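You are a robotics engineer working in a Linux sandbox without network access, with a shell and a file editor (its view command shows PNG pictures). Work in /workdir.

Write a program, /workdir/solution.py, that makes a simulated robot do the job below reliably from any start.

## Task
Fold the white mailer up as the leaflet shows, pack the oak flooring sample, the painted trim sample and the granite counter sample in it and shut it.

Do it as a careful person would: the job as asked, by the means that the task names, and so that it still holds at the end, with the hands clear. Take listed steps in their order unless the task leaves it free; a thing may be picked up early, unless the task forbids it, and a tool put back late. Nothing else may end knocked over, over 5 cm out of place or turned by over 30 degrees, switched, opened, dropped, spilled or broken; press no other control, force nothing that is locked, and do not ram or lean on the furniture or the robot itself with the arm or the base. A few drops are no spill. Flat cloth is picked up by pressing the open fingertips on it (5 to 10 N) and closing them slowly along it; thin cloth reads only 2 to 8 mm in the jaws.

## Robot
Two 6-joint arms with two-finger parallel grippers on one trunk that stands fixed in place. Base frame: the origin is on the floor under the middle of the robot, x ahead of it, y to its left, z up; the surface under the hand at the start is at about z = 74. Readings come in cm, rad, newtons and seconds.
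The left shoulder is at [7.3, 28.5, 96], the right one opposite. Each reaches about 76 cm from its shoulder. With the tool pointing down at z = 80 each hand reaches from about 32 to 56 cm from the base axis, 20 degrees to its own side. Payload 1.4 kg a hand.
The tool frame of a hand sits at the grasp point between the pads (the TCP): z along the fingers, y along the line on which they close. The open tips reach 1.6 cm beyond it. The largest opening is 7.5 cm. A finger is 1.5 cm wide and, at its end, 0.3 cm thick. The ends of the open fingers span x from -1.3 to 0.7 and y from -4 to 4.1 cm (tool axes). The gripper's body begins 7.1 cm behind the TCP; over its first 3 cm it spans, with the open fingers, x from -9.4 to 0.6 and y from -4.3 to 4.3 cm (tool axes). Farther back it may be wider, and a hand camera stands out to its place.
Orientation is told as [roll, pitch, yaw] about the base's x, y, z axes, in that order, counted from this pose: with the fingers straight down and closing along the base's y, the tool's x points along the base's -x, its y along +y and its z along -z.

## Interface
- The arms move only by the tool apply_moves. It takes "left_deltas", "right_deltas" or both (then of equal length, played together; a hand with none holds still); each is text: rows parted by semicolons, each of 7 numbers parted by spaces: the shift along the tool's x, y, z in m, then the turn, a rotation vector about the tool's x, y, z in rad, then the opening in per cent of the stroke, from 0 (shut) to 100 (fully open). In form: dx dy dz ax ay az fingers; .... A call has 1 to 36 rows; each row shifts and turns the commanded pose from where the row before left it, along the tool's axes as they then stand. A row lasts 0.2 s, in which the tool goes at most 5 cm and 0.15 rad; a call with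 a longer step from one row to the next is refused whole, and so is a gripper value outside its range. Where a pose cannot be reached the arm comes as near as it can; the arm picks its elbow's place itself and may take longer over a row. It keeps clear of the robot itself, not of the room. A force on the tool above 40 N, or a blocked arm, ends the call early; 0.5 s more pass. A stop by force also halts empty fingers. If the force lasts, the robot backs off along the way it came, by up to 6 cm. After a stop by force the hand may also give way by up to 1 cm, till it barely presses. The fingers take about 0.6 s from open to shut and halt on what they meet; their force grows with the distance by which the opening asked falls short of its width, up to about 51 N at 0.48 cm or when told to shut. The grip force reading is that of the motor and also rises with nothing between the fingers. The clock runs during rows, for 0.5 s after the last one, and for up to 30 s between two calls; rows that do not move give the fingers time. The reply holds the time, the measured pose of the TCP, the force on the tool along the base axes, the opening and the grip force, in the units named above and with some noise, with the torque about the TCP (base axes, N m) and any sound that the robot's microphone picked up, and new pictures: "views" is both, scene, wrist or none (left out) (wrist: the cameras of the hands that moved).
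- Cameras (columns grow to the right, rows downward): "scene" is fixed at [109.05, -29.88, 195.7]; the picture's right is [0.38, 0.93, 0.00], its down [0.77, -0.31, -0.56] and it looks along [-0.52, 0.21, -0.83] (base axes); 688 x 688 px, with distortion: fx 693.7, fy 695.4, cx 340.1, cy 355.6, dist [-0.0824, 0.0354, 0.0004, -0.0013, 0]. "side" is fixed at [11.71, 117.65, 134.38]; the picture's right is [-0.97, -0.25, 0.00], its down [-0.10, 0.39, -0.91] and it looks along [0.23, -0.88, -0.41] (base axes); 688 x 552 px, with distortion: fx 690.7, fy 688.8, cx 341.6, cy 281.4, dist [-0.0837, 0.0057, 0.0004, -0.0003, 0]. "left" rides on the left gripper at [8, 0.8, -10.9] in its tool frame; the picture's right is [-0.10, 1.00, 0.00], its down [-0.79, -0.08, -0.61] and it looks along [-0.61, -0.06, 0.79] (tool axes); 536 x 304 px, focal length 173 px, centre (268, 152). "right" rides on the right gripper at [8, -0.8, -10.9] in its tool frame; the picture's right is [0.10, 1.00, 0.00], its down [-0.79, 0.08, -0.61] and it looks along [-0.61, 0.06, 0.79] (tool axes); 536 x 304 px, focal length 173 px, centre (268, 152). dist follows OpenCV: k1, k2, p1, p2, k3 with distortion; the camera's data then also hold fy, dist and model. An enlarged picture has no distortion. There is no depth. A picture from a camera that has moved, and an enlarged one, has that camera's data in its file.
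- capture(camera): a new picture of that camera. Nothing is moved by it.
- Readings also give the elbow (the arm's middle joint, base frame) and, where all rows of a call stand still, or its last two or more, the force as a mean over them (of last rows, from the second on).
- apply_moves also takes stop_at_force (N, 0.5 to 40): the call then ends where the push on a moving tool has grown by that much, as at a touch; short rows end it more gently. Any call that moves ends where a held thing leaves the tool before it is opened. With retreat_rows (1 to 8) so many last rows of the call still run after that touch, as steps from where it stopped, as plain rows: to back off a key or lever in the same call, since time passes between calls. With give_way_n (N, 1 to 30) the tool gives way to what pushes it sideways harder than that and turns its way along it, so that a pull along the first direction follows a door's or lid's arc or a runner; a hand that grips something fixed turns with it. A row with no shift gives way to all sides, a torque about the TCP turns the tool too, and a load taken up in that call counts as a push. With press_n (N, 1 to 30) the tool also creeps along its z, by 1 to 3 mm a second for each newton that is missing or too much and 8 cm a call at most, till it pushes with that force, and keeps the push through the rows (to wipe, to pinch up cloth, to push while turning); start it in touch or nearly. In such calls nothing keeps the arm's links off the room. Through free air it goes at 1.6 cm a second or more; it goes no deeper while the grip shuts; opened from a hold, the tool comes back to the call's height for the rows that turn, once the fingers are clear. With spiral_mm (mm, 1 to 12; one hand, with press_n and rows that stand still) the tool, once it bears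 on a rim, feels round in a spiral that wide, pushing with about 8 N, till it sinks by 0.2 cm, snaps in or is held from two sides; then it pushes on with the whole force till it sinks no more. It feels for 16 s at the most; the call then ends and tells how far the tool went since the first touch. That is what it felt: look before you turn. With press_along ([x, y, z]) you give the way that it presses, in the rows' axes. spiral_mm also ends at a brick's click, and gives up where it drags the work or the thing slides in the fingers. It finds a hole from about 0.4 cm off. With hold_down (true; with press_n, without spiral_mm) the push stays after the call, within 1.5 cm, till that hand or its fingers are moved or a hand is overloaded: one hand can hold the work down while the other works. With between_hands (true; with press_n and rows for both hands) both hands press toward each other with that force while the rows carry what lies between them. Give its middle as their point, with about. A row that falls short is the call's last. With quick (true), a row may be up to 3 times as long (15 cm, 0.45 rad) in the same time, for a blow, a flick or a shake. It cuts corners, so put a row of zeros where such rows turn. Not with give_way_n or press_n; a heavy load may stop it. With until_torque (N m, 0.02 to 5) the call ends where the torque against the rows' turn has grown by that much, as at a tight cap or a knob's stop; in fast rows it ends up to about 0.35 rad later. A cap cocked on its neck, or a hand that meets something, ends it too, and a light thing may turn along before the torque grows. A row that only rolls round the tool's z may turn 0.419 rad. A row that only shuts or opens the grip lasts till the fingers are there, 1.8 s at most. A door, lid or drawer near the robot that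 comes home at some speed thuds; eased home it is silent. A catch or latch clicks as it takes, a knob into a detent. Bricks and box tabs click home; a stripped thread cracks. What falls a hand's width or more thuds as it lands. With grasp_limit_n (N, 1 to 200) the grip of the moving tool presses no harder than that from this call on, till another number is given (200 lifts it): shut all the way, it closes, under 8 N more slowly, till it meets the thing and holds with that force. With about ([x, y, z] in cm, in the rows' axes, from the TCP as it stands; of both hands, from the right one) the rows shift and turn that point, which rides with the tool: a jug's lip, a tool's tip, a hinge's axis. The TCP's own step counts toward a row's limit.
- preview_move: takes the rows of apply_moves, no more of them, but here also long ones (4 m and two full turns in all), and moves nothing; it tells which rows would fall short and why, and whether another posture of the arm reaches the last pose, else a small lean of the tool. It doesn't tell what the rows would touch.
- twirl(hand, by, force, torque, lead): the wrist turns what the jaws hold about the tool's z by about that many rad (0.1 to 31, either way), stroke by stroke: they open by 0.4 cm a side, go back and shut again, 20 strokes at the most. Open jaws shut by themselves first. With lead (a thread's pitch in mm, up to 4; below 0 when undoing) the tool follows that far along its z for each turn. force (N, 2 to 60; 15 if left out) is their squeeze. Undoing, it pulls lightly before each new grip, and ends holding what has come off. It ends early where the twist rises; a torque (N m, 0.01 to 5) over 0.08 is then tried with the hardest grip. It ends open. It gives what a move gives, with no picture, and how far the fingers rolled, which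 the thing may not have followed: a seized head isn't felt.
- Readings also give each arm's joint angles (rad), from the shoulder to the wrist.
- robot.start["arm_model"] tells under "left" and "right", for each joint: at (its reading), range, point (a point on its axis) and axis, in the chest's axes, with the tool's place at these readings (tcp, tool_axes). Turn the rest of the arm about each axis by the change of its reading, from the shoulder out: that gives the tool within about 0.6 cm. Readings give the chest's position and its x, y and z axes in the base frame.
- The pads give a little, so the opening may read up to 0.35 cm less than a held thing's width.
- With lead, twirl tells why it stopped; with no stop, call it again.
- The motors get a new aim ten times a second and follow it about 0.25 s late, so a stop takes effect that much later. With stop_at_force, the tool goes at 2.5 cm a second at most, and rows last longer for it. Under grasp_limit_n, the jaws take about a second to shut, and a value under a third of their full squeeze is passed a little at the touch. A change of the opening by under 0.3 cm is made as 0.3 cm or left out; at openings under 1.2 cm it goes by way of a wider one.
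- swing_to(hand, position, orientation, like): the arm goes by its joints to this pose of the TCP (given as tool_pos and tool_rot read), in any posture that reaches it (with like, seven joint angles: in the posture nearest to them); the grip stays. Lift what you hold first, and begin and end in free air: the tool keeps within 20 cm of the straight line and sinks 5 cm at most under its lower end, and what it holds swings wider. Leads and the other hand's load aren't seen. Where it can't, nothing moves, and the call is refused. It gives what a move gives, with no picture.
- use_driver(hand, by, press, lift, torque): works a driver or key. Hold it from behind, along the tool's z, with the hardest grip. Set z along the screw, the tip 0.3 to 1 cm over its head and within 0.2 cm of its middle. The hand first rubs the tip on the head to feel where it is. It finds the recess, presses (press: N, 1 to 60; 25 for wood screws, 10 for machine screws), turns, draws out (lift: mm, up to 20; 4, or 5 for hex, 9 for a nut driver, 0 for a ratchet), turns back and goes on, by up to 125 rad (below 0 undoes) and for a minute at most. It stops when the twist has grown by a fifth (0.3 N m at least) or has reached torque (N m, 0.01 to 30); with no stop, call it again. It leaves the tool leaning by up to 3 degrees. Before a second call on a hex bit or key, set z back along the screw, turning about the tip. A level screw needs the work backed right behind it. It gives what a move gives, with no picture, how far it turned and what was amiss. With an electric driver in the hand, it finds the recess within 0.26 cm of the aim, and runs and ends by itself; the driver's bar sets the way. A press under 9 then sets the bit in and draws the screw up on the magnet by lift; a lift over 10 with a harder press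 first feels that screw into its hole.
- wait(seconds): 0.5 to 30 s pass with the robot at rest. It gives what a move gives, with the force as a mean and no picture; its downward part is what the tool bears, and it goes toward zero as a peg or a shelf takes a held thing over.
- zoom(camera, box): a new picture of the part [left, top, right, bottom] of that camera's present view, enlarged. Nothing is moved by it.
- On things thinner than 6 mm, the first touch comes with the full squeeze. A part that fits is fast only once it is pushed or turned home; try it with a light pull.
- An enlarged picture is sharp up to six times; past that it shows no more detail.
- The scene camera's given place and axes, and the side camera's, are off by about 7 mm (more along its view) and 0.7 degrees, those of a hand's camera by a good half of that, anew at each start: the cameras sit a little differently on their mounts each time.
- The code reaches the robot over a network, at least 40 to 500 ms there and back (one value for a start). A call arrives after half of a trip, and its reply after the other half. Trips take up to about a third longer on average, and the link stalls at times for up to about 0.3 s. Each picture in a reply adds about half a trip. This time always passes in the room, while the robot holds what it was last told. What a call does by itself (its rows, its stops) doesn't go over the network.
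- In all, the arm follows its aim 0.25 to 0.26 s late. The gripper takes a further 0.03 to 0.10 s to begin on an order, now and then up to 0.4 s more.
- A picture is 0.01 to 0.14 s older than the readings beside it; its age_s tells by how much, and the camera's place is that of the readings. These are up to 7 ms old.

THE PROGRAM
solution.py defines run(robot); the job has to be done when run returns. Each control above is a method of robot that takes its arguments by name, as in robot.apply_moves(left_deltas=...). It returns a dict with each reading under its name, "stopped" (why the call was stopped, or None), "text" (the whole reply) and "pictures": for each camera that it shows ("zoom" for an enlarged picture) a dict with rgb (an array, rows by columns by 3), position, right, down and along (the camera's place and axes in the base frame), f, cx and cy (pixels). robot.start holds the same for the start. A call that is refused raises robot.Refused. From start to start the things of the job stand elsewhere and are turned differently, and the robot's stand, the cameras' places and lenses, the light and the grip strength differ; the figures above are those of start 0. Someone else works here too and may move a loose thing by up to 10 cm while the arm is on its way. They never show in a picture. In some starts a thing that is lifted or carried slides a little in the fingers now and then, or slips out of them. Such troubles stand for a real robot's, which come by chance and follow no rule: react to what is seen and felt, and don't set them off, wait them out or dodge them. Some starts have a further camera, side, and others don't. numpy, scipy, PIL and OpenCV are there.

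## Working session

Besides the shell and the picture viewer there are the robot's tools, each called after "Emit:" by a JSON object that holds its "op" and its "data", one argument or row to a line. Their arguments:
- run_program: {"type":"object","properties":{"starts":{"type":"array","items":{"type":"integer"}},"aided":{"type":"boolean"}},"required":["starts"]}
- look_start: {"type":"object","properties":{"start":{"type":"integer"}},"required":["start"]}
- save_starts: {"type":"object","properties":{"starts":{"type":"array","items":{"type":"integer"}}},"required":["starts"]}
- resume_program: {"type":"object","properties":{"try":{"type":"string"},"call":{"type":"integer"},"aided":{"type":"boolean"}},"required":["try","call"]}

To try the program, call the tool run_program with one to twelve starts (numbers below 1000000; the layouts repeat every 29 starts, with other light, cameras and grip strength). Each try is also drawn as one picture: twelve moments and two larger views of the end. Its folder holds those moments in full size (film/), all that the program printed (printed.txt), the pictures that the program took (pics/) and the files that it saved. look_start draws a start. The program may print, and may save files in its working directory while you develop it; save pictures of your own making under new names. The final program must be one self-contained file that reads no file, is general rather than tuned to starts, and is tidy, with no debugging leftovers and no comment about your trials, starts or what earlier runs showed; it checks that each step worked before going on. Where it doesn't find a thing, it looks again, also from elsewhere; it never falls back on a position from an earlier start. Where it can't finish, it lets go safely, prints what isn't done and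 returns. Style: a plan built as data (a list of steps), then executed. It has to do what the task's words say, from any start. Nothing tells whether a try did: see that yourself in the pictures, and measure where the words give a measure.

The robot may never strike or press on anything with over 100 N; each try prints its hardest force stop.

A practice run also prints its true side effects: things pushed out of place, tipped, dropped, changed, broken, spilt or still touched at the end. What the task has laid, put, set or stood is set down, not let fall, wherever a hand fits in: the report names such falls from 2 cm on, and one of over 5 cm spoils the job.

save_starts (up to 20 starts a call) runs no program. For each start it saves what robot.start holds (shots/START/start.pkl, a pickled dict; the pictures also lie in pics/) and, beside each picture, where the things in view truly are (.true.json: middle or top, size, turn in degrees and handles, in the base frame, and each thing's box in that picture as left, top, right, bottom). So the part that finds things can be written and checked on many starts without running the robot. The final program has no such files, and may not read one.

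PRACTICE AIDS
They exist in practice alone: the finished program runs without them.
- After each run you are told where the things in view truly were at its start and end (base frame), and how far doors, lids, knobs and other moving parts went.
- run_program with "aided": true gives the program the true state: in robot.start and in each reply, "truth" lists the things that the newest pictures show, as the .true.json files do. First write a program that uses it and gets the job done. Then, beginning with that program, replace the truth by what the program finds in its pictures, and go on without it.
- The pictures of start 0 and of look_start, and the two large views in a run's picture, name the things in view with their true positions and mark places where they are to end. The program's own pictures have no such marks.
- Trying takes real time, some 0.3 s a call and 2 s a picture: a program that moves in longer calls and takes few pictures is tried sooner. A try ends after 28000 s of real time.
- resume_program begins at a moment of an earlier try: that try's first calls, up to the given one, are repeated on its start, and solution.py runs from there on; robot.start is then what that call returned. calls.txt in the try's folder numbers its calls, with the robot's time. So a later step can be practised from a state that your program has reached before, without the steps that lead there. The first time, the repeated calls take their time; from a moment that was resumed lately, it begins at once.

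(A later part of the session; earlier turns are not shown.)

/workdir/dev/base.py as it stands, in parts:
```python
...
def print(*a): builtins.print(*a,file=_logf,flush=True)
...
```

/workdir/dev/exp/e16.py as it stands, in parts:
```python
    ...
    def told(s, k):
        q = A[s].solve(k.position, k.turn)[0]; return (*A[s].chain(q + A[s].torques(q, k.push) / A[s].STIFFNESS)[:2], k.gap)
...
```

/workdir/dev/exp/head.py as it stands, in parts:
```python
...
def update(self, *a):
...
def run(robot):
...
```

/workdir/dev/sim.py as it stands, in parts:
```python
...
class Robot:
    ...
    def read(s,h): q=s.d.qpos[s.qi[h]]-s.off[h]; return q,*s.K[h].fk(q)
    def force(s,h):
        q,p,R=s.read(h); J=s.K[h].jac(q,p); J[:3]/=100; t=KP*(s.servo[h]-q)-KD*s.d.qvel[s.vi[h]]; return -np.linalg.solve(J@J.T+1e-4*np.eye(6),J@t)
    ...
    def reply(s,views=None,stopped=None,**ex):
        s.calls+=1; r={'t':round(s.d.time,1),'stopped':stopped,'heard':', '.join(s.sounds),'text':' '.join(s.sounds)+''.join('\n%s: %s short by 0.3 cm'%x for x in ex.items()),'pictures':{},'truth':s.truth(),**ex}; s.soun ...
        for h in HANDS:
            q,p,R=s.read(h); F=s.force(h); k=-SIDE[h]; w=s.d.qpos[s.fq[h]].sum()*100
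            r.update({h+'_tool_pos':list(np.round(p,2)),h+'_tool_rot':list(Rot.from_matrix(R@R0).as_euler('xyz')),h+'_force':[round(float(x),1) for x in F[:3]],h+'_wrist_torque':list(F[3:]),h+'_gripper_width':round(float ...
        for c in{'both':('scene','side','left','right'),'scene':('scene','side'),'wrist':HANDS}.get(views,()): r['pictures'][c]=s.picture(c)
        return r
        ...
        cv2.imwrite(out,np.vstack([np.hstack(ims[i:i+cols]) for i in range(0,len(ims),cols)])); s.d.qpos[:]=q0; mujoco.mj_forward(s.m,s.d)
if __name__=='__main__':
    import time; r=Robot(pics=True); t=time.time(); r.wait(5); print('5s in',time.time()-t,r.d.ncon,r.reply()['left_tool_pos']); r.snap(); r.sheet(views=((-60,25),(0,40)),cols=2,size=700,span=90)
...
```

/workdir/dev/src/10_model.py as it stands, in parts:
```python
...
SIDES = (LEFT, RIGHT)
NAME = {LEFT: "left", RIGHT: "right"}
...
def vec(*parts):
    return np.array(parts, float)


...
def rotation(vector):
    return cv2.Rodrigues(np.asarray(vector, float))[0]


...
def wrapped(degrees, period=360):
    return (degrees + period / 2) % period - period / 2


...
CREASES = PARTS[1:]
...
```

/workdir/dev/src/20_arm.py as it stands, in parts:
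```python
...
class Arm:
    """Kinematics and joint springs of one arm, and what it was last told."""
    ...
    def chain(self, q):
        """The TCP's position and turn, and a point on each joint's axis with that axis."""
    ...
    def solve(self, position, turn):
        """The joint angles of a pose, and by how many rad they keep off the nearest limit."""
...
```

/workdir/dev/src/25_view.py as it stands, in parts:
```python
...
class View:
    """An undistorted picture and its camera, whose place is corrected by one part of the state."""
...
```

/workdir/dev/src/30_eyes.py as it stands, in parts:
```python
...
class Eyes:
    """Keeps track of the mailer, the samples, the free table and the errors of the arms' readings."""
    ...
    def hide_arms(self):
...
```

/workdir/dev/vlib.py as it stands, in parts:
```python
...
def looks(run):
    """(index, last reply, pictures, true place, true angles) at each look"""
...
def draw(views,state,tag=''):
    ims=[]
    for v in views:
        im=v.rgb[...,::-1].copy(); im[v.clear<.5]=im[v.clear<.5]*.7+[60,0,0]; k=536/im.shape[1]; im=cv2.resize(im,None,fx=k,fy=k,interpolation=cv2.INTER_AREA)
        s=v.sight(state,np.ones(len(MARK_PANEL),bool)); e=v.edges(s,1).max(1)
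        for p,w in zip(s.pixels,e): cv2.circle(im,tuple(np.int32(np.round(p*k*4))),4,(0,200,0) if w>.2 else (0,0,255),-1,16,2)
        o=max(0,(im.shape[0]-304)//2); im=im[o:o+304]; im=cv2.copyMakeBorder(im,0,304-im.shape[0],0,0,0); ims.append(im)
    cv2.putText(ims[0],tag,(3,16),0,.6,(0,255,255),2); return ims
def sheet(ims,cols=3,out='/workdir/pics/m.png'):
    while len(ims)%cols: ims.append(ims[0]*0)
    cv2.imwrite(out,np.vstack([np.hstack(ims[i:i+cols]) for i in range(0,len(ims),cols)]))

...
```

```bash
cd /workdir/dev; cat vlib.py | cut -c1-260
```

```text
import sys,os,time,glob,pickle,json; sys.path.insert(0,'/workdir/dev')
def log(*a): print(*a)
exec(''.join(open('/workdir/dev/src/'+f).read() for f in('10_model.py','20_arm.py','25_view.py','30_eyes.py')))
np.set_printoptions(suppress=True,precision=2,linewidth=200)
def looks(run):
    """(index, last reply, pictures, true place, true angles) at each look"""
    rec=pickle.load(open('/workdir/runs/%s/rec.pkl'%run,'rb')); A={n:0. for n in CREASES}; out=[]; last=None; P={}
    st='/workdir/runs/%s/states.pkl'%run
    if not rec[0][3] and os.path.exists(st): S=pickle.load(open(st,'rb')); A.update(S[min(S)][2])
    Zs=sorted(glob.glob('/workdir/runs/%s/pics/*_zoom.json'%run)); nz=sum(n=='zoom' for n,*_ in rec); Zs=Zs[len(Zs)-nz:]
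    for i,(n,kw,r,pics) in enumerate(rec):
        if 't' in r: last=r; P={}
        for t in r.get('truth') or []:
            m=t['name']
            if m=='white mailer': tilt=t.get('tilt') or 0; place=vec(*t['centre'][:2],wrapped(t['yaw']+90))
            elif 'now' in t and m.startswith('white mailer'): A[m[13:].replace('lid wing','wing').replace('tuck flap','tuck')]=t['now']
        for c,p in pics.items(): P[c]={**p,'rgb':cv2.imdecode(p['rgb'],1)}
        if n=='zoom':
            f=Zs.pop(0); P['zoom']={k:np.array(v) if isinstance(v,list) else v for k,v in json.load(open(f)).items()}; P['zoom']['rgb']=cv2.imread(f[:-4]+'png')[...,::-1].copy()
            if 'left' in P and 'right' in P: out.append((i,last,P,place,dict(A)))
            P={}
    return rec[0],out
def draw(views,state,tag=''):
    ims=[]
    for v in views:
        im=v.rgb[...,::-1].copy(); im[v.clear<.5]=im[v.clear<.5]*.7+[60,0,0]; k=536/im.shape[1]; im=cv2.resize(im,None,fx=k,fy=k,interpolation=cv2.INTER_AREA)
        s=v.sight(state,np.ones(len(MARK_PANEL),bool)); e=v.edges(s,1).max(1)
        for p,w in zip(s.pixels,e): cv2.circle(im,tuple(np.int32(np.round(p*k*4))),4,(0,200,0) if w>.2 else (0,0,255),-1,16,2)
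        o=max(0,(im.shape[0]-304)//2); im=im[o:o+304]; im=cv2.copyMakeBorder(im,0,304-im.shape[0],0,0,0); ims.append(im)
    cv2.putText(ims[0],tag,(3,16),0,.6,(0,255,255),2); return ims
def sheet(ims,cols=3,out='/workdir/pics/m.png'):
    while len(ims)%cols: ims.append(ims[0]*0)
    cv2.imwrite(out,np.vstack([np.hstack(ims[i:i+cols]) for i in range(0,len(ims),cols)]))

class Fake:
    """replays recorded pictures"""
    def __init__(s,start): s.start=start; s.P=start['pictures']
    def capture(s,camera): return {'pictures':{camera:s.P[camera]}}
    def zoom(s,camera,box): return {'pictures':{'zoom':s.P['zoom']}}
```

```bash
cd /workdir/dev; cat > lv.py <<'E'
"""lv.py RUN L# [L#...] : draws recorded looks"""
from vlib import *
def load(run): return pickle.load(open('/workdir/runs/%s/rec.pkl'%run,'rb'))
class Stub:
    def __init__(s,**k): s.__dict__.update(k)
def eyes_of(L):
    E=Eyes.__new__(Eyes); E.state,E.covariance=L['prior'][0].copy(),L['prior'][1].copy(); arms={}
    for s,(q,g) in L['arms'].items(): a=Arm.__new__(Arm); a.side,a.base,a.joints,a.gap=s,vec(6,30*s,96),q,g; arms[s]=a
    E.rig=Stub(arms=arms); E.views=[View(dict(rgb=cv2.imdecode(j,1),f=f,cx=c[0],cy=c[1]),p,ax,part,err) for j,f,c,p,ax,part,err in L['views']]; E.hide_arms(); return E
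def truth_at(rec,n):
    A={}; P=None
    for _,_,r in rec[:n+1]:
        for t in r.get('truth') or []:
            m=t['name']
            if m=='white mailer': P=vec(*t['centre'][:2],wrapped(t['yaw']+90))
            elif 'now' in t and m.startswith('white mailer'): A[m[13:].replace('lid wing','wing').replace('tuck flap','tuck')]=t['now']
    return P,vec(*[A.get(c,0) for c in CREASES])
if __name__=='__main__':
    ims=[]; run=None
    for a in sys.argv[1:]:
        if '_' in a: run=a; rec,looks=load(run); continue
        L=looks[int(a)]; ims+=draw(eyes_of(L).views,L['state'],run[4:]+' L'+a)
    sheet(ims)
E
python3 lv.py 038_start0 53 54 55 038_start25 54
```

```text
(no output)
```

View /workdir/pics/m.png

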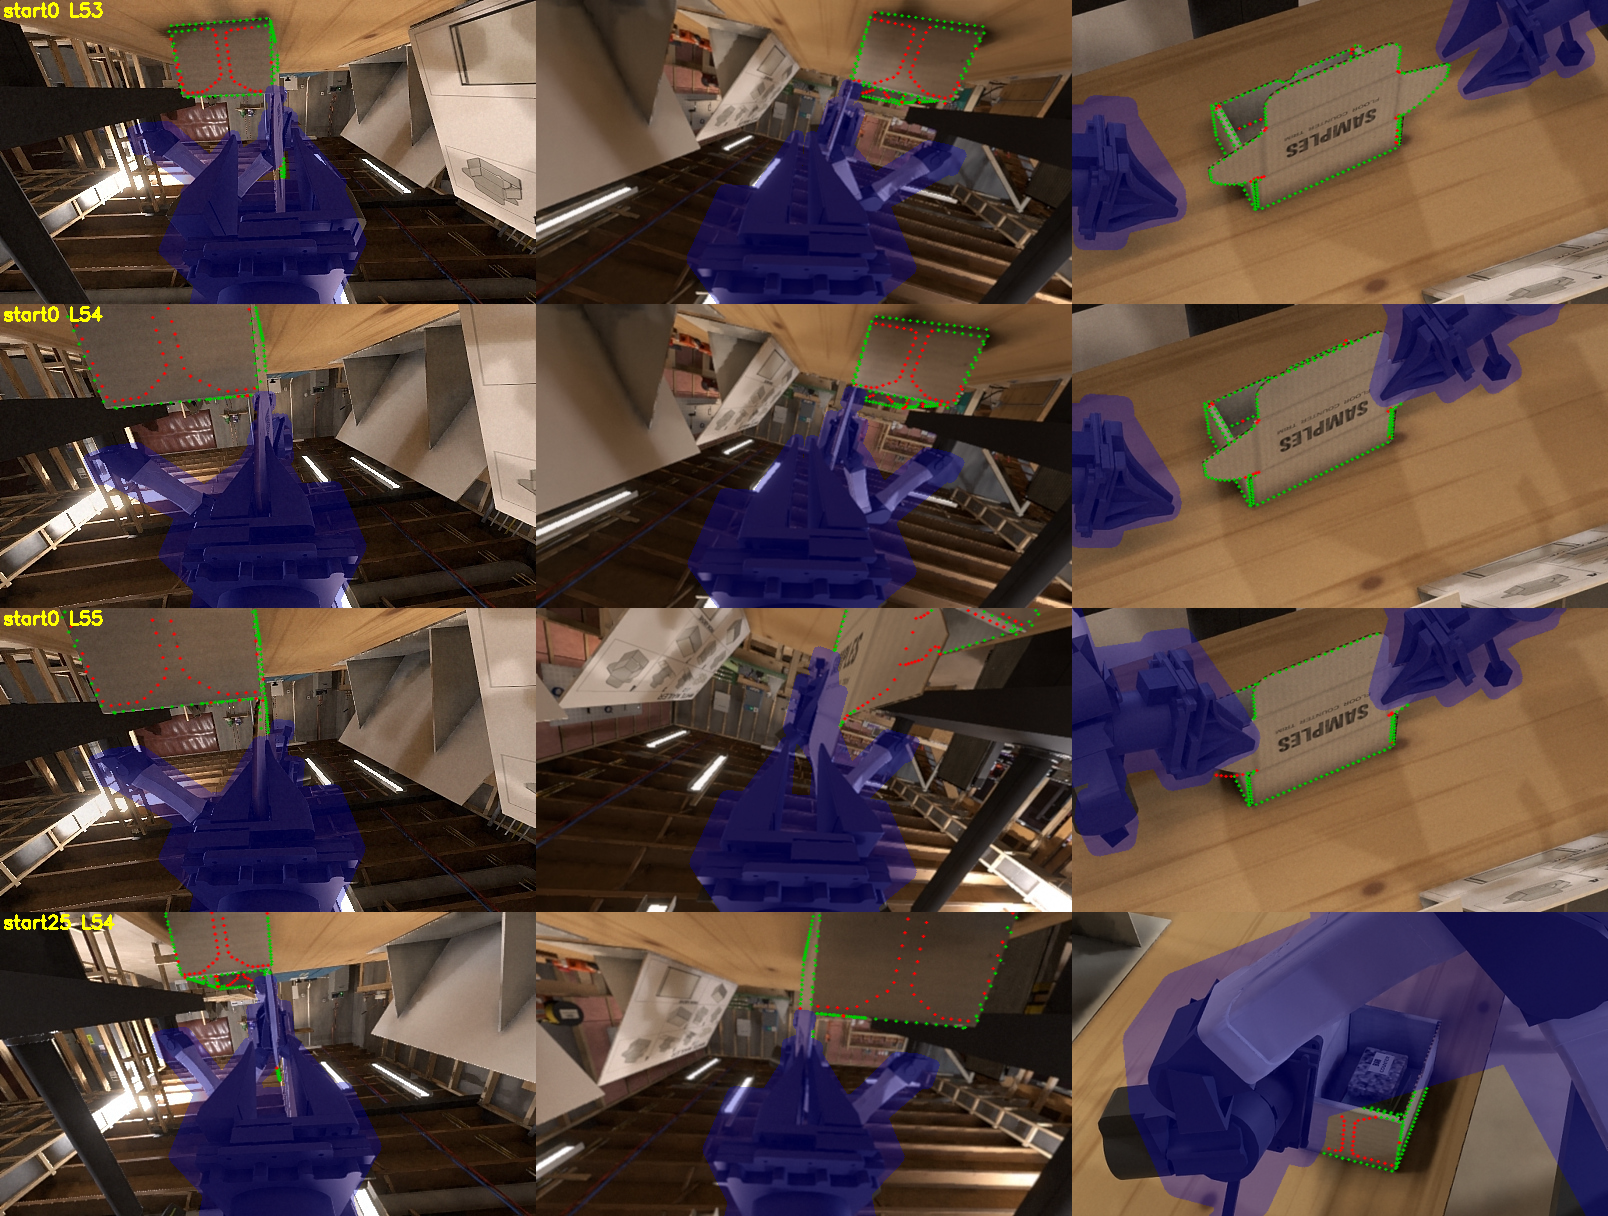

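```bash
cd /workdir/dev; grep -v "stops so far: 1, the hardest at 40 N$" ../runs/038_start11/log.txt | cut -c1-150 | head -48; sed -n '/stand the box free/,/fold the tuck/p' ../runs/038_start10/log.txt | cut -c1-170; python3 lv.py 038_start10 47 50 038_start11 3 6
```

```text
== find the mailer and the samples call 0 t0
  L0 c4 t3 survey<choose_places q0.84 [ 42.5  -3.5 -11.7] d [ 0.1 -0.1 -0.7]
  L1 c8 t8 survey<choose_places q0.83 [ 42.4  -3.6 -11.8] d [-0.  -0.2 -0.8]
     find oak f [ 58.   36.5 152.5] d [ 0.4 -0.5 -3.5]
     find paint [ 72.3 -24.2 114.5] d [-0.3 -0.  -2.5]
     find grani [ 46.  -35.4 110. ] d [-0.4  0.2  2. ]
     work [37.5  0.   0. ] bench [38.5  0.   0. ]
== make room for the folding call 8 t8
  L2 c12 t12 find_sample<approach q0.88 [ 42.6  -3.6 -11.8] d [ 0.2 -0.2 -0.8]
     find paint [ 72.4 -24.1 116. ] d [-0.2  0.1 -1. ]
  L3 c17 t22 find_sample<drag q0.90 [ 42.6  -3.7 -11.9] d [ 0.2 -0.3 -0.9]
     find paint NONE d [-18.7  -6.8  -1. ]
  L4 c21 t27 survey<find_sample q0.83 [ 42.6  -3.9 -11.9] d [ 0.2 -0.5 -0.9]
  L5 c25 t30 survey<find_sample q0.82 [ 42.5  -3.8 -12. ] d [ 0.1 -0.4 -1. ]
     find paint [ 72.3 -24.6 114.4] d [-0.4 -0.4 -2.6]
  L6 c29 t34 find_sample<approach q0.87 [ 42.5  -3.8 -12. ] d [ 0.1 -0.4 -1. ]
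     find paint [ 72.2 -24.4 115.4] d [-0.5 -0.2 -1.6]
  L7 c34 t44 find_sample<drag q0.90 [ 42.6  -3.9 -11.9] d [ 0.2 -0.5 -0.9]
     find paint NONE d [-18.7  -6.8  -1.6]
  L8 c38 t48 survey<find_sample q0.85 [ 42.6  -4.1 -11.9] d [ 0.2 -0.7 -0.9]
  L9 c42 t51 survey<find_sample q0.82 [ 42.5  -4.  -12. ] d [ 0.1 -0.6 -1. ]
     find paint [ 72.3 -24.9 115. ] d [-0.4 -0.7 -2. ]
  L10 c46 t56 find_sample<approach q0.88 [ 42.5  -3.9 -12. ] d [ 0.1 -0.5 -1. ]
     find paint [ 72.3 -24.6 115.4] d [-0.4 -0.4 -1.6]
  L11 c51 t65 find_sample<drag q0.89 [ 42.5  -4.  -12. ] d [ 0.1 -0.6 -1. ]
     find paint NONE d [-18.7  -6.8  -1.6]
  L12 c55 t70 survey<find_sample q0.84 [ 42.6  -4.1 -12. ] d [ 0.2 -0.7 -1. ]
  L13 c59 t73 survey<find_sample q0.83 [ 42.5  -4.  -12. ] d [ 0.1 -0.6 -1. ]
     find paint [ 72.3 -24.9 114.5] d [-0.4 -0.7 -2.5]
  L14 c63 t77 find_sample<approach q0.88 [ 42.5  -3.9 -12. ] d [ 0.1 -0.5 -1. ]
     find paint [ 72.2 -24.6 115. ] d [-0.5 -0.4 -2. ]
     call 64 stops so far: 1, the hardest at 40 N|stopped in row 14 (right hand): the force on the tool passed its limit at 40 N (the readings are fro
  TROUBLE stopped in row 14 (right hand): the force on the tool passed its limit at 40 N (the readings are from after the stop); the commanded pose is
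  L15 c68 t84 back_off q0.88 [ 42.5  -4.  -12. ] d [ 0.1 -0.6 -1. ]
== make room for the folding attempt 1 call 68 t84
  L16 c72 t86 find_sample<approach q0.87 [ 42.5  -3.9 -12. ] d [ 0.1 -0.5 -1. ]
     find paint [ 65.6 -26.5 111.2] d [-0.4 -0.2 -3.8]
  L17 c76 t88 find_sample<approach q0.88 [ 42.6  -4.  -12. ] d [ 0.2 -0.6 -1. ]
     find paint [ 65.8 -27.  110. ] d [-0.2 -0.7 -5. ]
  L18 c80 t96 find_sample<drag q0.89 [ 42.6  -4.  -12. ] d [ 0.2 -0.6 -1. ]
     find paint [ 54.  -30.8 107.5] d [ 0.  -0.6 -3.5]
== lay out the blank call 80 t96
  L19 c84 t100 reach<slide_blank q0.90 [ 42.5  -4.1 -12. ] d [ 0.1 -0.7 -1. ]
  L20 c88 t106 slide_blank<lay_out_blank q0.88 [39.1 -0.6 -3.3] d [ 0.2 -0.6 -1.3]
  L21 c92 t108 reach<slide_blank q0.88 [39.  -0.6 -3.3] d [ 0.1 -0.6 -1.3]
  L22 c96 t113 slide_blank<lay_out_blank q0.89 [38.  -0.2 -3.3] d [ 0.2 -0.6 -0.3]
== crease the left back ear call 96 t113
  L23 c100 t117 reach<arrive q0.94 [38.1 -0.3 -3.3] d [ 0.3 -0.7 -0.3]
== stand the box free call 213 t322
  L44 c218 t328 place_box q0.82 [37.2 -0.8  0.2] d [-0.5 -0.5 -0.8]
== pack the oak flooring sample call 218 t328
  L45 c223 t336 find_sample<approach q0.81 [37.2 -0.5  0.1] d [-0.5 -0.2 -0.9]
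     find oak f [54.5 27.2 90. ] d [ 0.1 -0.9 -1. ]
  L46 c229 t350 pack q0.80 [37.3 -0.5 -0.1] d [-0.4 -0.2 -1.1]
     call 231 the left forearm leant on something, up to 6 N
== pack the painted trim sample call 233 t361
  L47 c238 t367 find_sample<approach q0.53 LOST [37.1 -0.8  1.4] d [-0.4 -0.8 -0.6]
     find paint [ 53.4 -35.5 138.8] d [-1.2 -0.7  0.8]
  L48 c243 t378 pack q0.62 [37.1 -1.   1.7] d [-0.4 -1.  -0.3]
     call 245 the right forearm leant on something, up to 5 N
== pack the granite counter sample call 247 t390
  L49 c252 t395 find_sample<approach q0.58 [36.9 -1.7  1.6] d [-0.4 -1.6 -0.4]
     find grani [ 46.8 -46.8   0. ] d [-0.8 -0.6 -2. ]
  L50 c257 t406 pack q0.52 LOST [37.3 -1.6  3. ] d [ 0.  -1.5  1. ]
  TROUBLE the mailer is not to be seen @ pack>look call 257 | l tip [-3.3 25.5 12.9] gap 7.33 F [-0.1  0.3 -0.3] | r tip [-1.8 20.   2.8] gap 4.96 F [-1.8 -0.4 -1.4]
  L51 c263 t418 back_off q0.79 [36.9 -0.6  1.1] d [-0.4 -0.5 -0.9]
== pack the granite counter sample attempt 1 call 263 t418
  L52 c268 t425 find_sample<approach q0.61 [37.1 -1.1  0.6] d [-0.2 -1.  -1.4] row=97
     find grani [ 46.2 -46.5   0. ] d [-1.  -0.6  0. ]
  L53 c273 t436 pack q0.56 [37.2 -0.5  0.6] d [-0.1 -0.4 -1.4] row=98(90)
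     call 275 the right forearm leant on something, up to 9 N
     call 276 the right forearm leant on something, up to 8 N
== fold the tuck call 277 t447
```

View /workdir/pics/m.png

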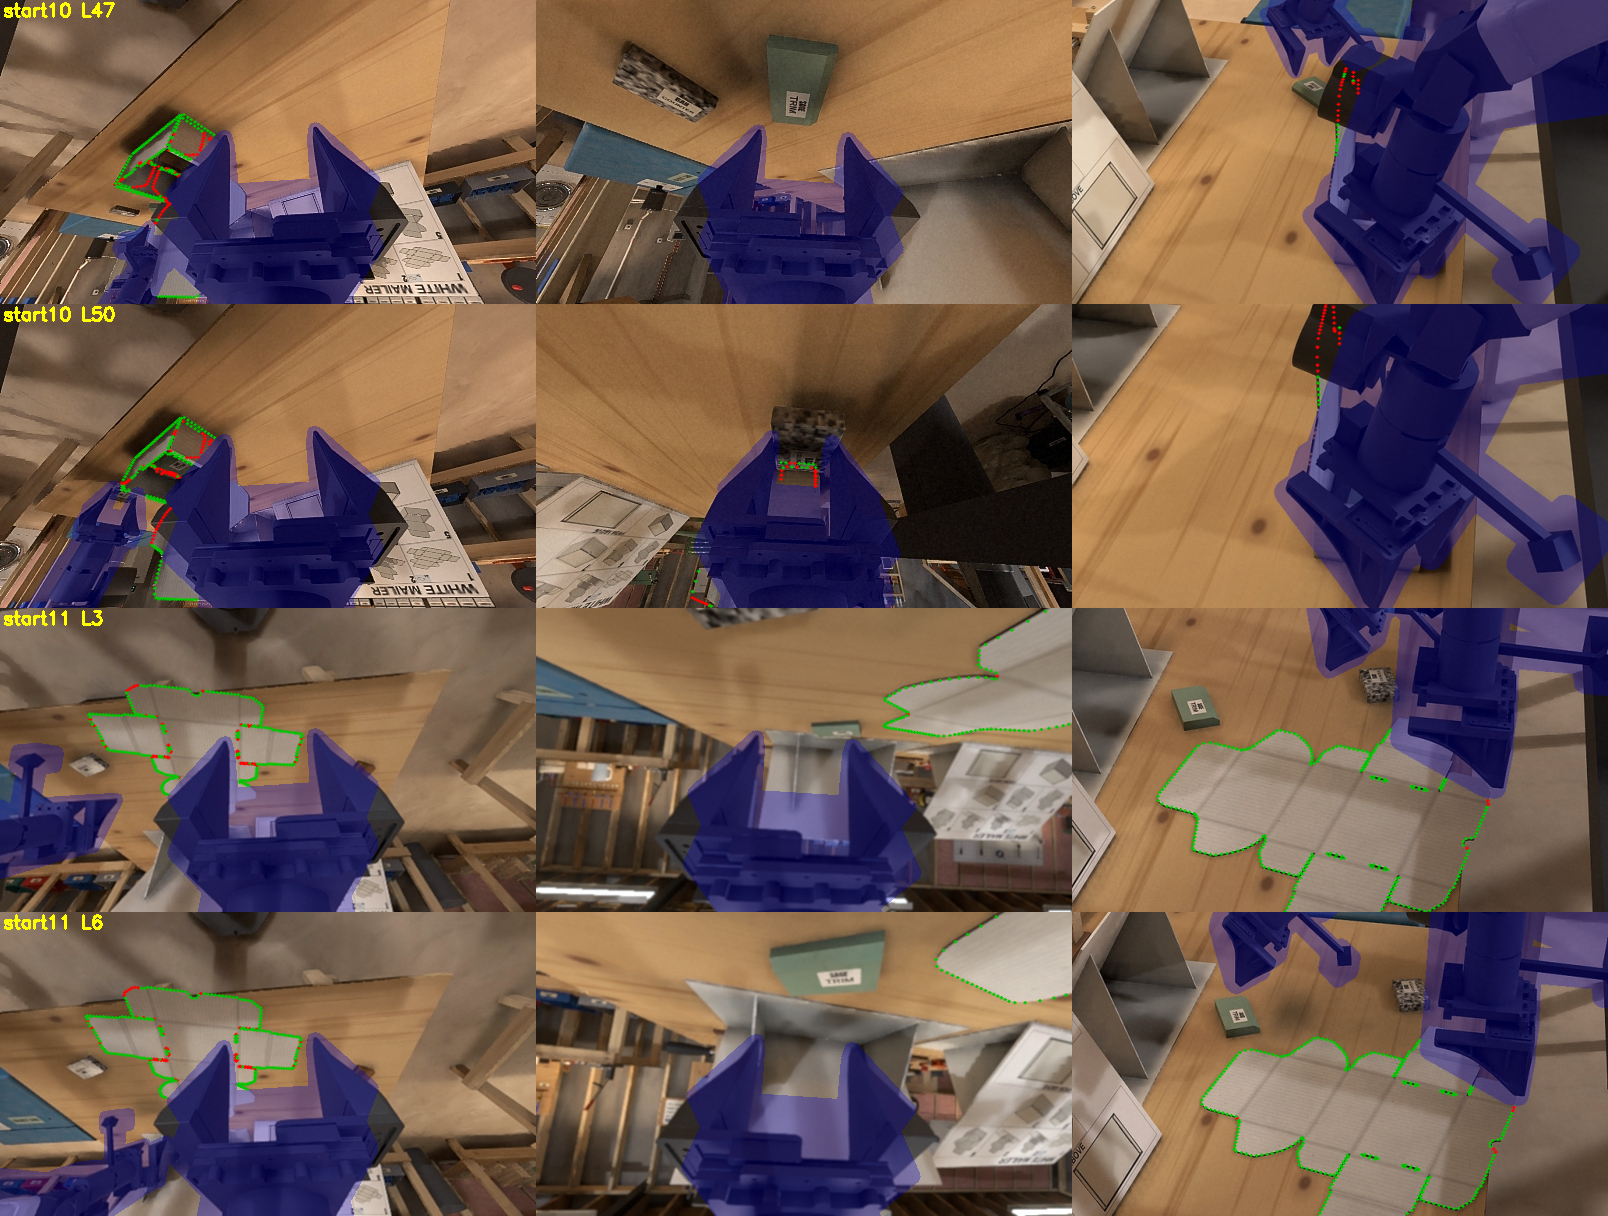

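```bash
cd /workdir/dev; cat > cl.py <<'E'
"""cl.py RUN from to [keys]: per call readings and truth"""
from lv import *
rec,looks=load(sys.argv[1]); keys=sys.argv[4:]
np.set_printoptions(precision=1)
for n in range(int(sys.argv[2]),int(sys.argv[3])+1):
    name,kw,r=rec[n]
    if 't' not in r: continue
    T={t['name'].replace('white mailer ',''):t for t in r.get('truth') or []}
    o=[]
    for k in keys:
        for m,t in T.items():
            if m.startswith(k): o.append('%s=%s'%(k,t['now'] if 'now' in t else '%s y%s%s'%(t['centre'],t['yaw'],' tilt%s'%t['tilt'] if t.get('tilt') else ''))); break
    print(n,'t%.0f'%r['t'],*['%s[%d] %s g%.2f F%s'%(h[0],kw[h+'_deltas'].count(';')+1,np.array(r[h+'_tool_pos']),r[h+'_gripper_width'],np.array(r[h+'_force'])) for h in('left','right') if h+'_deltas' in kw],*o)
E
python3 cl.py 038_start11 8 18 pain;python3 cl.py 038_start11 63 80 pain; echo; python3 cl.py 038_start0 238 281 white lid tuck oak pain gran
```

```text
9 t12 r[14] [ 71.3 -25.8  83.9] g7.50 F[-2.8 -0.2 -0.2] pain=[72.6, -24.2, 74.8] y117.0
13 t21 r[36] [ 51.9 -31.2  80.4] g0.00 F[-1.3 -0.8  0.5] pain=[72.7, -24.2, 74.8] y117.0
14 t22 r[3] [ 52.1 -31.2  83.5] g7.47 F[ 0.2 -0.9 -4. ] pain=[72.7, -24.2, 74.8] y117.0
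18 t27 l[14] [ 33.8  36.  100.5] g7.50 F[0.5 0.  0.6] r[14] [ 34.4 -35.  100.8] g7.47 F[ 1.  -0.5  0.1] pain=[72.7, -24.2, 74.8] y117.0
64 t81 r[36] [ 69.5 -25.9  76.8] g0.99 F[-1.4 -0.2  0.6] pain=[73.0, -24.0, 74.8] y116.0
65 t84 r[7] [ 64.5 -26.5  83.1] g3.50 F[ 5.1  0.4 -2.4] pain=[73.0, -24.0, 74.8] y116.0
69 t86 r[4] [ 69.9 -24.7  83. ] g7.47 F[-3.8  0.3  1.1] pain=[66.0, -26.3, 74.8] y115.0
73 t88 r[4] [ 64.7 -25.9  83.6] g7.47 F[ 2.6 -0.1 -1. ] pain=[66.0, -26.3, 74.8] y115.0
77 t96 r[32] [ 53.6 -30.6  84.4] g7.50 F[-0.7 -0.5 -0.8] pain=[54.0, -30.2, 74.8] y111.0

239 t381 l[10] [35.5 20.7 88.2] g7.46 F[ 0.   0.2 -0.4] r[10] [ 36.  -30.7  89.2] g7.46 F[-4.1  1.6 -0.3] white=[39.5, -4.9, 74.1] y-92.0 oak=[43.6, 31.4, 74.8] y80.0 pain=[50.5, -41.6, 74.8] y10.0 gran=[29.0, -44.7, 74.8] y1.0
240 t386 l[18] [43.3 31.  81.6] g7.46 F[-1.7  0.9  0.4] white=[39.5, -4.9, 74.1] y-92.0 lid=-0.8 oak=[43.6, 31.4, 74.8] y80.0 pain=[50.5, -41.6, 74.8] y10.0 gran=[29.0, -44.7, 74.8] y1.0
244 t391 l[10] [43.4 31.4 75.5] g5.33 F[ 0.5 -0.8  1.5] white=[39.5, -4.9, 74.1] y-92.0 lid=-0.8 oak=[43.3, 31.5, 74.8] y79.0 pain=[50.5, -41.6, 74.8] y10.0 gran=[29.0, -44.7, 74.8] y1.0
245 t399 l[35] [38.8 16.5 77.7] g5.33 F[-5.3  1.6 -0.5] white=[39.5, -4.9, 74.1] y-92.0 oak=[38.9, 15.5, 77.1] y-92.0 tilt1 pain=[50.5, -41.6, 74.8] y10.0 gran=[29.0, -44.7, 74.8] y1.0
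249 t403 l[10] [39.4 -3.3 83.9] g5.33 F[-7.1  5.9 -1.5] white=[39.5, -4.9, 74.1] y-92.0 lid=-0.8 oak=[39.2, -4.9, 83.2] y-92.0 tilt1 pain=[50.5, -41.6, 74.8] y10.0 gran=[29.0, -44.7, 74.8] y1.0
250 t405 l[8] [39.4 -3.2 75.7] g5.33 F[-1.   1.6  9. ] white=[39.4, -4.6, 74.1] y-92.0 oak=[39.2, -4.7, 75.1] y-92.0 pain=[50.5, -41.6, 74.8] y10.0 gran=[29.0, -44.7, 74.8] y1.0
251 t408 l[12] [39.5 -3.5 86.2] g6.00 F[ 5.3 -4.6 -1.5] white=[39.1, -4.1, 74.2] y-93.0 lid=-1.6 tuck=-1.3 oak=[39.5, -4.2, 75.1] y-94.0 pain=[50.5, -41.6, 74.8] y10.0 gran=[29.0, -44.7, 74.8] y1.0
252 t410 l[7] [39.2 16.2 86.7] g6.00 F[ 3.6 -2.1 -1.7] white=[39.1, -4.1, 74.1] y-93.0 lid=-1.5 oak=[39.5, -4.2, 75.1] y-94.0 pain=[50.5, -41.6, 74.8] y10.0 gran=[29.0, -44.7, 74.8] y1.0
253 t413 l[12] [35.1 20.6 88.3] g7.32 F[ 0.7 -0.2 -0.1] r[12] [ 35.9 -30.1  88.2] g7.46 F[ 0.  -0.5  0.5] white=[39.1, -4.1, 74.1] y-93.0 oak=[39.5, -4.2, 75.1] y-94.0 pain=[50.5, -41.6, 74.8] y10.0 gran=[29.0, -44.7, 74.8] y1.0
254 t416 r[7] [ 50.1 -40.8  80.9] g7.46 F[2.2 0.  1.2] white=[39.1, -4.1, 74.1] y-93.0 lid=-1.5 tuck=-1.3 oak=[39.5, -4.2, 75.1] y-94.0 pain=[50.5, -41.6, 74.8] y10.0 gran=[29.0, -44.7, 74.8] y1.0
258 t420 r[10] [ 50.6 -40.5  75.4] g5.30 F[-1.6  0.1  2.2] white=[39.1, -4.1, 74.1] y-93.0 lid=-1.5 tuck=-1.3 oak=[39.5, -4.2, 75.1] y-94.0 pain=[50.4, -41.0, 74.8] y11.0 gran=[29.0, -44.7, 74.8] y1.0
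259 t426 r[23] [ 37.4 -24.   78. ] g5.30 F[ 4.2 -1.1 -1.2] white=[39.1, -4.1, 74.1] y-93.0 oak=[39.5, -4.2, 75.1] y-94.0 pain=[37.5, -24.3, 77.3] y90.0 tilt3 gran=[29.0, -44.7, 74.8] y1.0
263 t430 r[10] [40.9 -5.5 85.5] g5.30 F[-5.6 -3.8 -1.2] white=[39.5, -4.2, 74.1] y-90.0 lid=-1.6 tuck=-1.2 oak=[39.9, -4.3, 75.1] y-91.0 pain=[40.7, -5.4, 84.8] y89.0 tilt7 gran=[29.0, -44.7, 74.8] y1.0
264 t432 r[7] [41.1 -5.3 77.9] g5.30 F[-1.  -1.4  1.8] white=[39.9, -4.4, 74.2] y-88.0 lid=-8.5 oak=[40.3, -4.4, 75.1] y-89.0 pain=[41.0, -5.3, 77.2] y88.0 tilt7 gran=[29.0, -44.7, 74.8] y1.0
265 t435 r[11] [40.7 -5.6 87.7] g5.90 F[-0.6  0.3 -2.3] white=[39.9, -4.4, 74.1] y-88.0 lid=-1.5 tuck=-1.4 oak=[40.2, -4.4, 75.1] y-89.0 pain=[40.8, -5.5, 76.7] y86.0 gran=[29.0, -44.7, 74.8] y1.0
266 t437 r[7] [ 37.5 -24.9  86.7] g5.90 F[ 1.9  0.4 -0.9] white=[39.9, -4.4, 74.1] y-88.0 oak=[40.2, -4.4, 75.1] y-89.0 pain=[40.8, -5.5, 76.7] y86.0 gran=[29.0, -44.7, 74.8] y1.0
267 t440 l[11] [34.5 21.7 88. ] g7.32 F[ 1.1 -0.5 -0.5] r[11] [ 35.3 -29.9  88.2] g7.32 F[ 0.3 -0.5  1.2] white=[39.9, -4.4, 74.1] y-88.0 oak=[40.2, -4.4, 75.1] y-89.0 pain=[40.8, -5.5, 76.7] y86.0 gran=[29.0, -44.7, 74.8] y1.0
268 t442 r[7] [ 28.7 -42.8  79.8] g7.32 F[-2.6  2.1 -0.3] white=[39.9, -4.4, 74.1] y-88.0 lid=-1.5 tuck=-1.4 oak=[40.2, -4.4, 75.1] y-89.0 pain=[40.8, -5.5, 76.7] y86.0 gran=[29.0, -44.7, 74.8] y1.0
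272 t447 r[10] [ 30.  -44.   75.3] g4.97 F[-0.8  0.5  1.4] white=[39.9, -4.4, 74.1] y-88.0 lid=-1.5 tuck=-1.4 oak=[40.2, -4.4, 75.1] y-89.0 pain=[40.8, -5.5, 76.7] y86.0 gran=[29.0, -44.6, 74.8] y1.0
273 t453 r[25] [ 41.8 -24.9  79.9] g4.97 F[-5.1  0.4 -1.6] white=[39.9, -4.4, 74.1] y-88.0 oak=[40.2, -4.4, 75.1] y-89.0 pain=[40.8, -5.5, 76.7] y86.0 gran=[42.0, -26.0, 79.3] y93.0 tilt7
277 t457 r[10] [42.4 -5.6 87.5] g4.97 F[-2.9 -2.3  0.4] white=[40.3, -4.5, 74.2] y-86.0 lid=-1.8 tuck=-1.4 oak=[40.6, -4.5, 75.1] y-87.0 pain=[41.2, -5.5, 76.7] y88.0 gran=[42.2, -6.4, 87.0] y92.0 tilt8
278 t459 r[6] [42.4 -5.5 81.3] g4.97 F[-5.2 -2.6 -0.4] white=[40.3, -4.5, 74.3] y-86.0 tilt2 lid=-2.6 oak=[40.7, -4.5, 75.3] y-87.0 tilt2 pain=[41.3, -5.5, 76.8] y88.0 tilt2 gran=[42.4, -6.4, 80.7] y92.0 tilt8
279 t462 r[10] [42.4 -5.6 90.5] g5.47 F[ 0.4  0.9 -2.4] white=[40.7, -4.6, 74.1] y-84.0 lid=-1.5 tuck=0.3 oak=[41.0, -4.6, 75.1] y-85.0 pain=[41.7, -5.6, 76.7] y90.0 gran=[42.6, -6.6, 78.3] y92.0
280 t464 r[7] [ 40.8 -25.7  88.8] g5.47 F[-2.8  0.6 -1.6] white=[40.7, -4.6, 74.1] y-84.0 oak=[41.0, -4.6, 75.1] y-85.0 pain=[41.7, -5.6, 76.7] y90.0 gran=[42.6, -6.6, 78.3] y92.0
281 t468 l[16] [44.5 13.3 84.7] g5.02 F[-0.3  0.2  1.4] r[16] [ 50.4 -23.6  87.5] g1.01 F[0.2 0.9 0. ] white=[40.7, -4.6, 74.1] y-84.0 oak=[41.0, -4.6, 75.1] y-85.0 pain=[41.7, -5.6, 76.7] y90.0 gran=[42.6, -6.6, 78.3] y92.0
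```

```bash
cd /workdir/dev; cat > sag.py <<'E'
from lv import *
def commands(run):
    """(call, side, commanded q, read q, previous commanded q row, reply) for each move"""
    rec,looks=load(run); out=[]; arms={s:Arm(s,rec[0][2]) for s in SIDES}; told={s:arms[s].told for s in SIDES}; seen={L['call'] for L in looks}
    for n,(name,kw,r) in enumerate(rec):
        if name!='apply_moves': continue
        for s,a in arms.items():
            a.read(r); k=NAME[s]+'_deltas'
            if k not in kw: continue
            Q=[a.solve(*told[s])[0]]
            for row in kw[k].split(';'):
                v=np.array(row.split(),float); told[s]=(told[s][0]+told[s][1]@v[:3]*100,told[s][1]@rotation(v[3:6])); Q.append(a.solve(*told[s])[0])
            if r['stopped']: told[s]=a.reading; continue
            out.append((n,s,np.array(Q),a.joints.copy(),r,a,next((L['tag'] for L in looks if L['call']==n+3),'')))
    return out
if __name__=='__main__':
    np.set_printoptions(precision=1)
    for n,s,Q,q,r,a,tag in commands(sys.argv[1]):
        if s==int(sys.argv[2]) and tag.startswith(('reach','survey','find_s','pack')) and abs(a.force[2])<7 or int(sys.argv[3])<=n<=int(sys.argv[4]) and s==int(sys.argv[2]):
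            print(n,tag[:12].ljust(12),np.round(Q[-1],2).tolist(),'err',np.degrees(q-Q[-1]),'last',np.degrees(Q[-1]-Q[-2]),'dp',a.reading[0]-a.chain(Q[-1])[0])
E
python3 sag.py 038_start0 -1 266 279
```

```text
1 survey<choos [-0.2, 0.1, 1.6, 1.26, -0.04, -0.2] err [-0.   0.   0.3  0.2  0.1  0.4] last [0. 0. 0. 0. 0. 0.] dp [12.2 20.9 -6.7]
5 survey<choos [0.53, 0.22, 1.53, 1.44, 0.03, 0.51] err [-0.4 -0.6  0.7 -0.8 -1.1 -0.7] last [0. 0. 0. 0. 0. 0.] dp [18.1 -0.7 -5.5]
9 find_sample< [-0.32, 0.28, 2.21, 0.71, 0.04, -0.51] err [ 0.1 -0.3 -0.3  0.5 -0.3  0.3] last [ 0.   0.9  0.6 -1.5 -0.   0. ] dp [19.8 24.8 12.1]
16 find_sample< [-0.47, 0.35, 2.07, 0.75, 0.04, -0.48] err [ 0.1  0.4  0.4 -0.2 -0.4  0. ] last [-0.  -2.8 -1.6  4.4  0.  -0. ] dp [18.4 29.5 11.2]
20 reach<slide_ [0.14, 0.46, 2.13, 0.57, -0.14, -1.38] err [ 0.4  0.4 -0.3 -0.2 -0.3  0.6] last [-0.   3.2  1.5 -4.8  0.  -0. ] dp [11.  12.3 16.3]
28 reach<arrive [0.27, 0.7, 1.74, 0.65, -0.23, 0.05] err [-0.1 -0.2 -0.4  0.5 -0.3 -0.3] last [ 0.   2.6  1.3 -3.9  0.   0. ] dp [ 7.5  1.3 16.2]
60 reach<arrive [0.29, 0.71, 1.72, 0.67, -0.23, 0.04] err [-0.  -0.5  0.1  0.2 -0.8 -0.2] last [0. 0. 0. 0. 0. 0.] dp [ 7.7  0.8 16.3]
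70 reach<arrive [0.12, 0.87, 1.4, 0.92, -0.14, 0.05] err [ 0.1 -0.6  0.4 -0.3 -0.7  0.1] last [ 0.   2.8  2.2 -5.  -0.   0. ] dp [ 2.9  7.5 15.9]
80 reach<arrive [-0.03, 0.68, 1.65, 0.71, -0.44, -0.13] err [ 0.1 -0.5 -0.1  0.1 -0.   0.2] last [-0.   2.2  0.8 -1.9 -0.  -0. ] dp [ 2.6  9.6 12.8]
88 reach<arrive [-0.13, 0.64, 1.83, 0.78, -0.15, -0.22] err [ 0.2 -0.1 -0.2  0.3 -0.8  0.4] last [ 0.   3.6  2.  -5.6 -0.   0. ] dp [10.5 17.4 15.5]
97 reach<arrive [-0.33, 0.82, 1.48, 1.16, -0.52, -0.48] err [-0.1  0.7 -1.2  0.8 -0.2 -0.2] last [-0.   2.3  1.7 -4.1  0.  -0. ] dp [ 8.3 19.3 12.2]
108 reach<arrive [0.28, 0.76, 1.67, 0.67, -0.36, 0.04] err [-0.  -0.5  0.3 -0.1 -1.   0.1] last [0. 0. 0. 0. 0. 0.] dp [ 7.1 -1.2 16.3]
123 reach<fold_f [0.02, 0.17, 2.26, 1.02, -0.75, -1.79] err [ 0.1  0.5 -0.1 -0.5 -0.3  0.4] last [0. 0. 0. 0. 0. 0.] dp [20.3  6.3  8.2]
131 reach<hold_f [0.26, 0.12, 2.29, 0.59, -0.65, -1.31] err [-0.4  0.4 -0.1 -0.1 -1.  -0.4] last [0. 0. 0. 0. 0. 0.] dp [16.1  1.2  9.1]
155 reach<take_b [0.33, 0.65, 1.49, 0.97, 0.06, 0.23] err [-0.   0.1 -0.5  0.1 -0.8 -0. ] last [0. 0. 0. 0. 0. 0.] dp [5.  2.6 9.1]
204 reach<raise_ [-0.39, 0.75, 1.89, 0.78, -0.8, -0.43] err [ 0.9 -2.   1.6 -4.5 -5.2  1.4] last [-0.   1.8  0.2 -2.   0.  -0. ] dp [11.7 15.6 15.5]
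254 find_sample< [-0.26, 0.7, 1.64, 0.51, -0.11, -0.41] err [-0.5 -2.7  1.2 -3.5 -3.8  2.3] last [-0.   0.6  1.  -1.1 -0.   0. ] dp [-1.2 26.1 14.7]
259 pack         [0.1, 0.47, 2.15, 0.58, -0.37, -1.49] err [ 0.1 -2.1  0.4 -4.1 -2.9  1.8] last [ 1.6 -0.4  0.7  0.8 -0.2 -2.6] dp [11.9 10.  16.9]
266              [0.09, 0.28, 2.0, 0.92, -0.37, -1.49] err [-0.4 -2.7  0.9 -4.2 -2.6  1.3] last [-5.  -0.7  0.8  2.2 -0.4 -5.5] dp [11.4 10.4  8.2]
267              [0.04, 0.14, 2.09, 0.77, -0.04, -0.54] err [-0.9 -3.   1.5 -3.6 -3.5  0.8] last [0. 0. 0. 0. 0. 0.] dp [13.  15.4  6.5]
268 find_sample< [-0.6, 0.1, 2.48, 0.3, -0.18, -0.62] err [ 0.1  0.4  2.2 -5.8 -4.8  3.5] last [ 0.   2.   0.6 -1.6  0.   0. ] dp [20.1 28.7 13.5]
272              [-0.61, 0.29, 2.54, 0.0, -0.18, -0.64] err [ 0.8  1.2  1.3 -6.  -4.4  4.1] last [0. 0. 0. 0. 0. 0.] dp [19.1 30.  18.2]
273 pack         [0.08, 0.54, 1.95, 0.69, -0.36, -1.6] err [-0.4 -3.   1.3 -3.8 -2.9  1.8] last [ 1.5  1.6 -2.6  2.3 -0.1 -2.9] dp [ 7.  10.4 15.4]
277              [0.58, 0.57, 1.59, 0.78, -0.28, -1.04] err [-1.  -3.6  0.7 -1.9 -0.5  0.5] last [ 3.5  2.7 -4.2  0.2  0.8  3.6] dp [ 6.2 -9.5  8.7]
278              [0.58, 0.69, 1.71, 0.6, -0.27, -1.04] err [-0.8 -3.8 -0.8 -2.4 -0.4  1. ] last [-0.   1.   0.7  0.4  0.4 -0. ] dp [ 7.4 -8.5 15.8]
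279              [0.58, 0.53, 1.54, 0.86, -0.28, -1.04] err [-0.9 -3.8  0.8 -2.8 -0.2  0.4] last [ 0.  -1.4 -2.3  3.7  0.   0. ] dp [ 6.4 -9.4  5.9]
281 reach<hold_l [-0.17, 0.75, 1.57, 0.87, -1.15, -1.63] err [-0.4 -3.5  1.7 -5.5 -4.1  2.8] last [0. 0. 0. 0. 0. 0.] dp [-1.7  8.6  9.1]
298 reach<hold_l [-0.16, 0.85, 1.44, 1.02, -1.15, -1.7] err [-0.4 -3.4  1.  -3.8 -4.2  1.4] last [-0.   1.8  1.4 -3.1  0.  -0. ] dp [-1.7  8.  10.2]
315 reach<hold_l [-0.16, 0.78, 1.6, 0.88, -1.15, -1.6] err [-0.3 -3.2  1.  -4.5 -4.1  1.9] last [-0.   1.9  1.3 -3.2  0.  -0. ] dp [-0.   8.  10.8]
332 reach<hold_l [-0.17, 0.71, 1.74, 0.75, -1.16, -1.53] err [-0.1 -3.4  2.6 -8.6 -4.   4.7] last [-0.   2.1  1.3 -3.3  0.  -0. ] dp [ 1.3  8.1 10.8]
```

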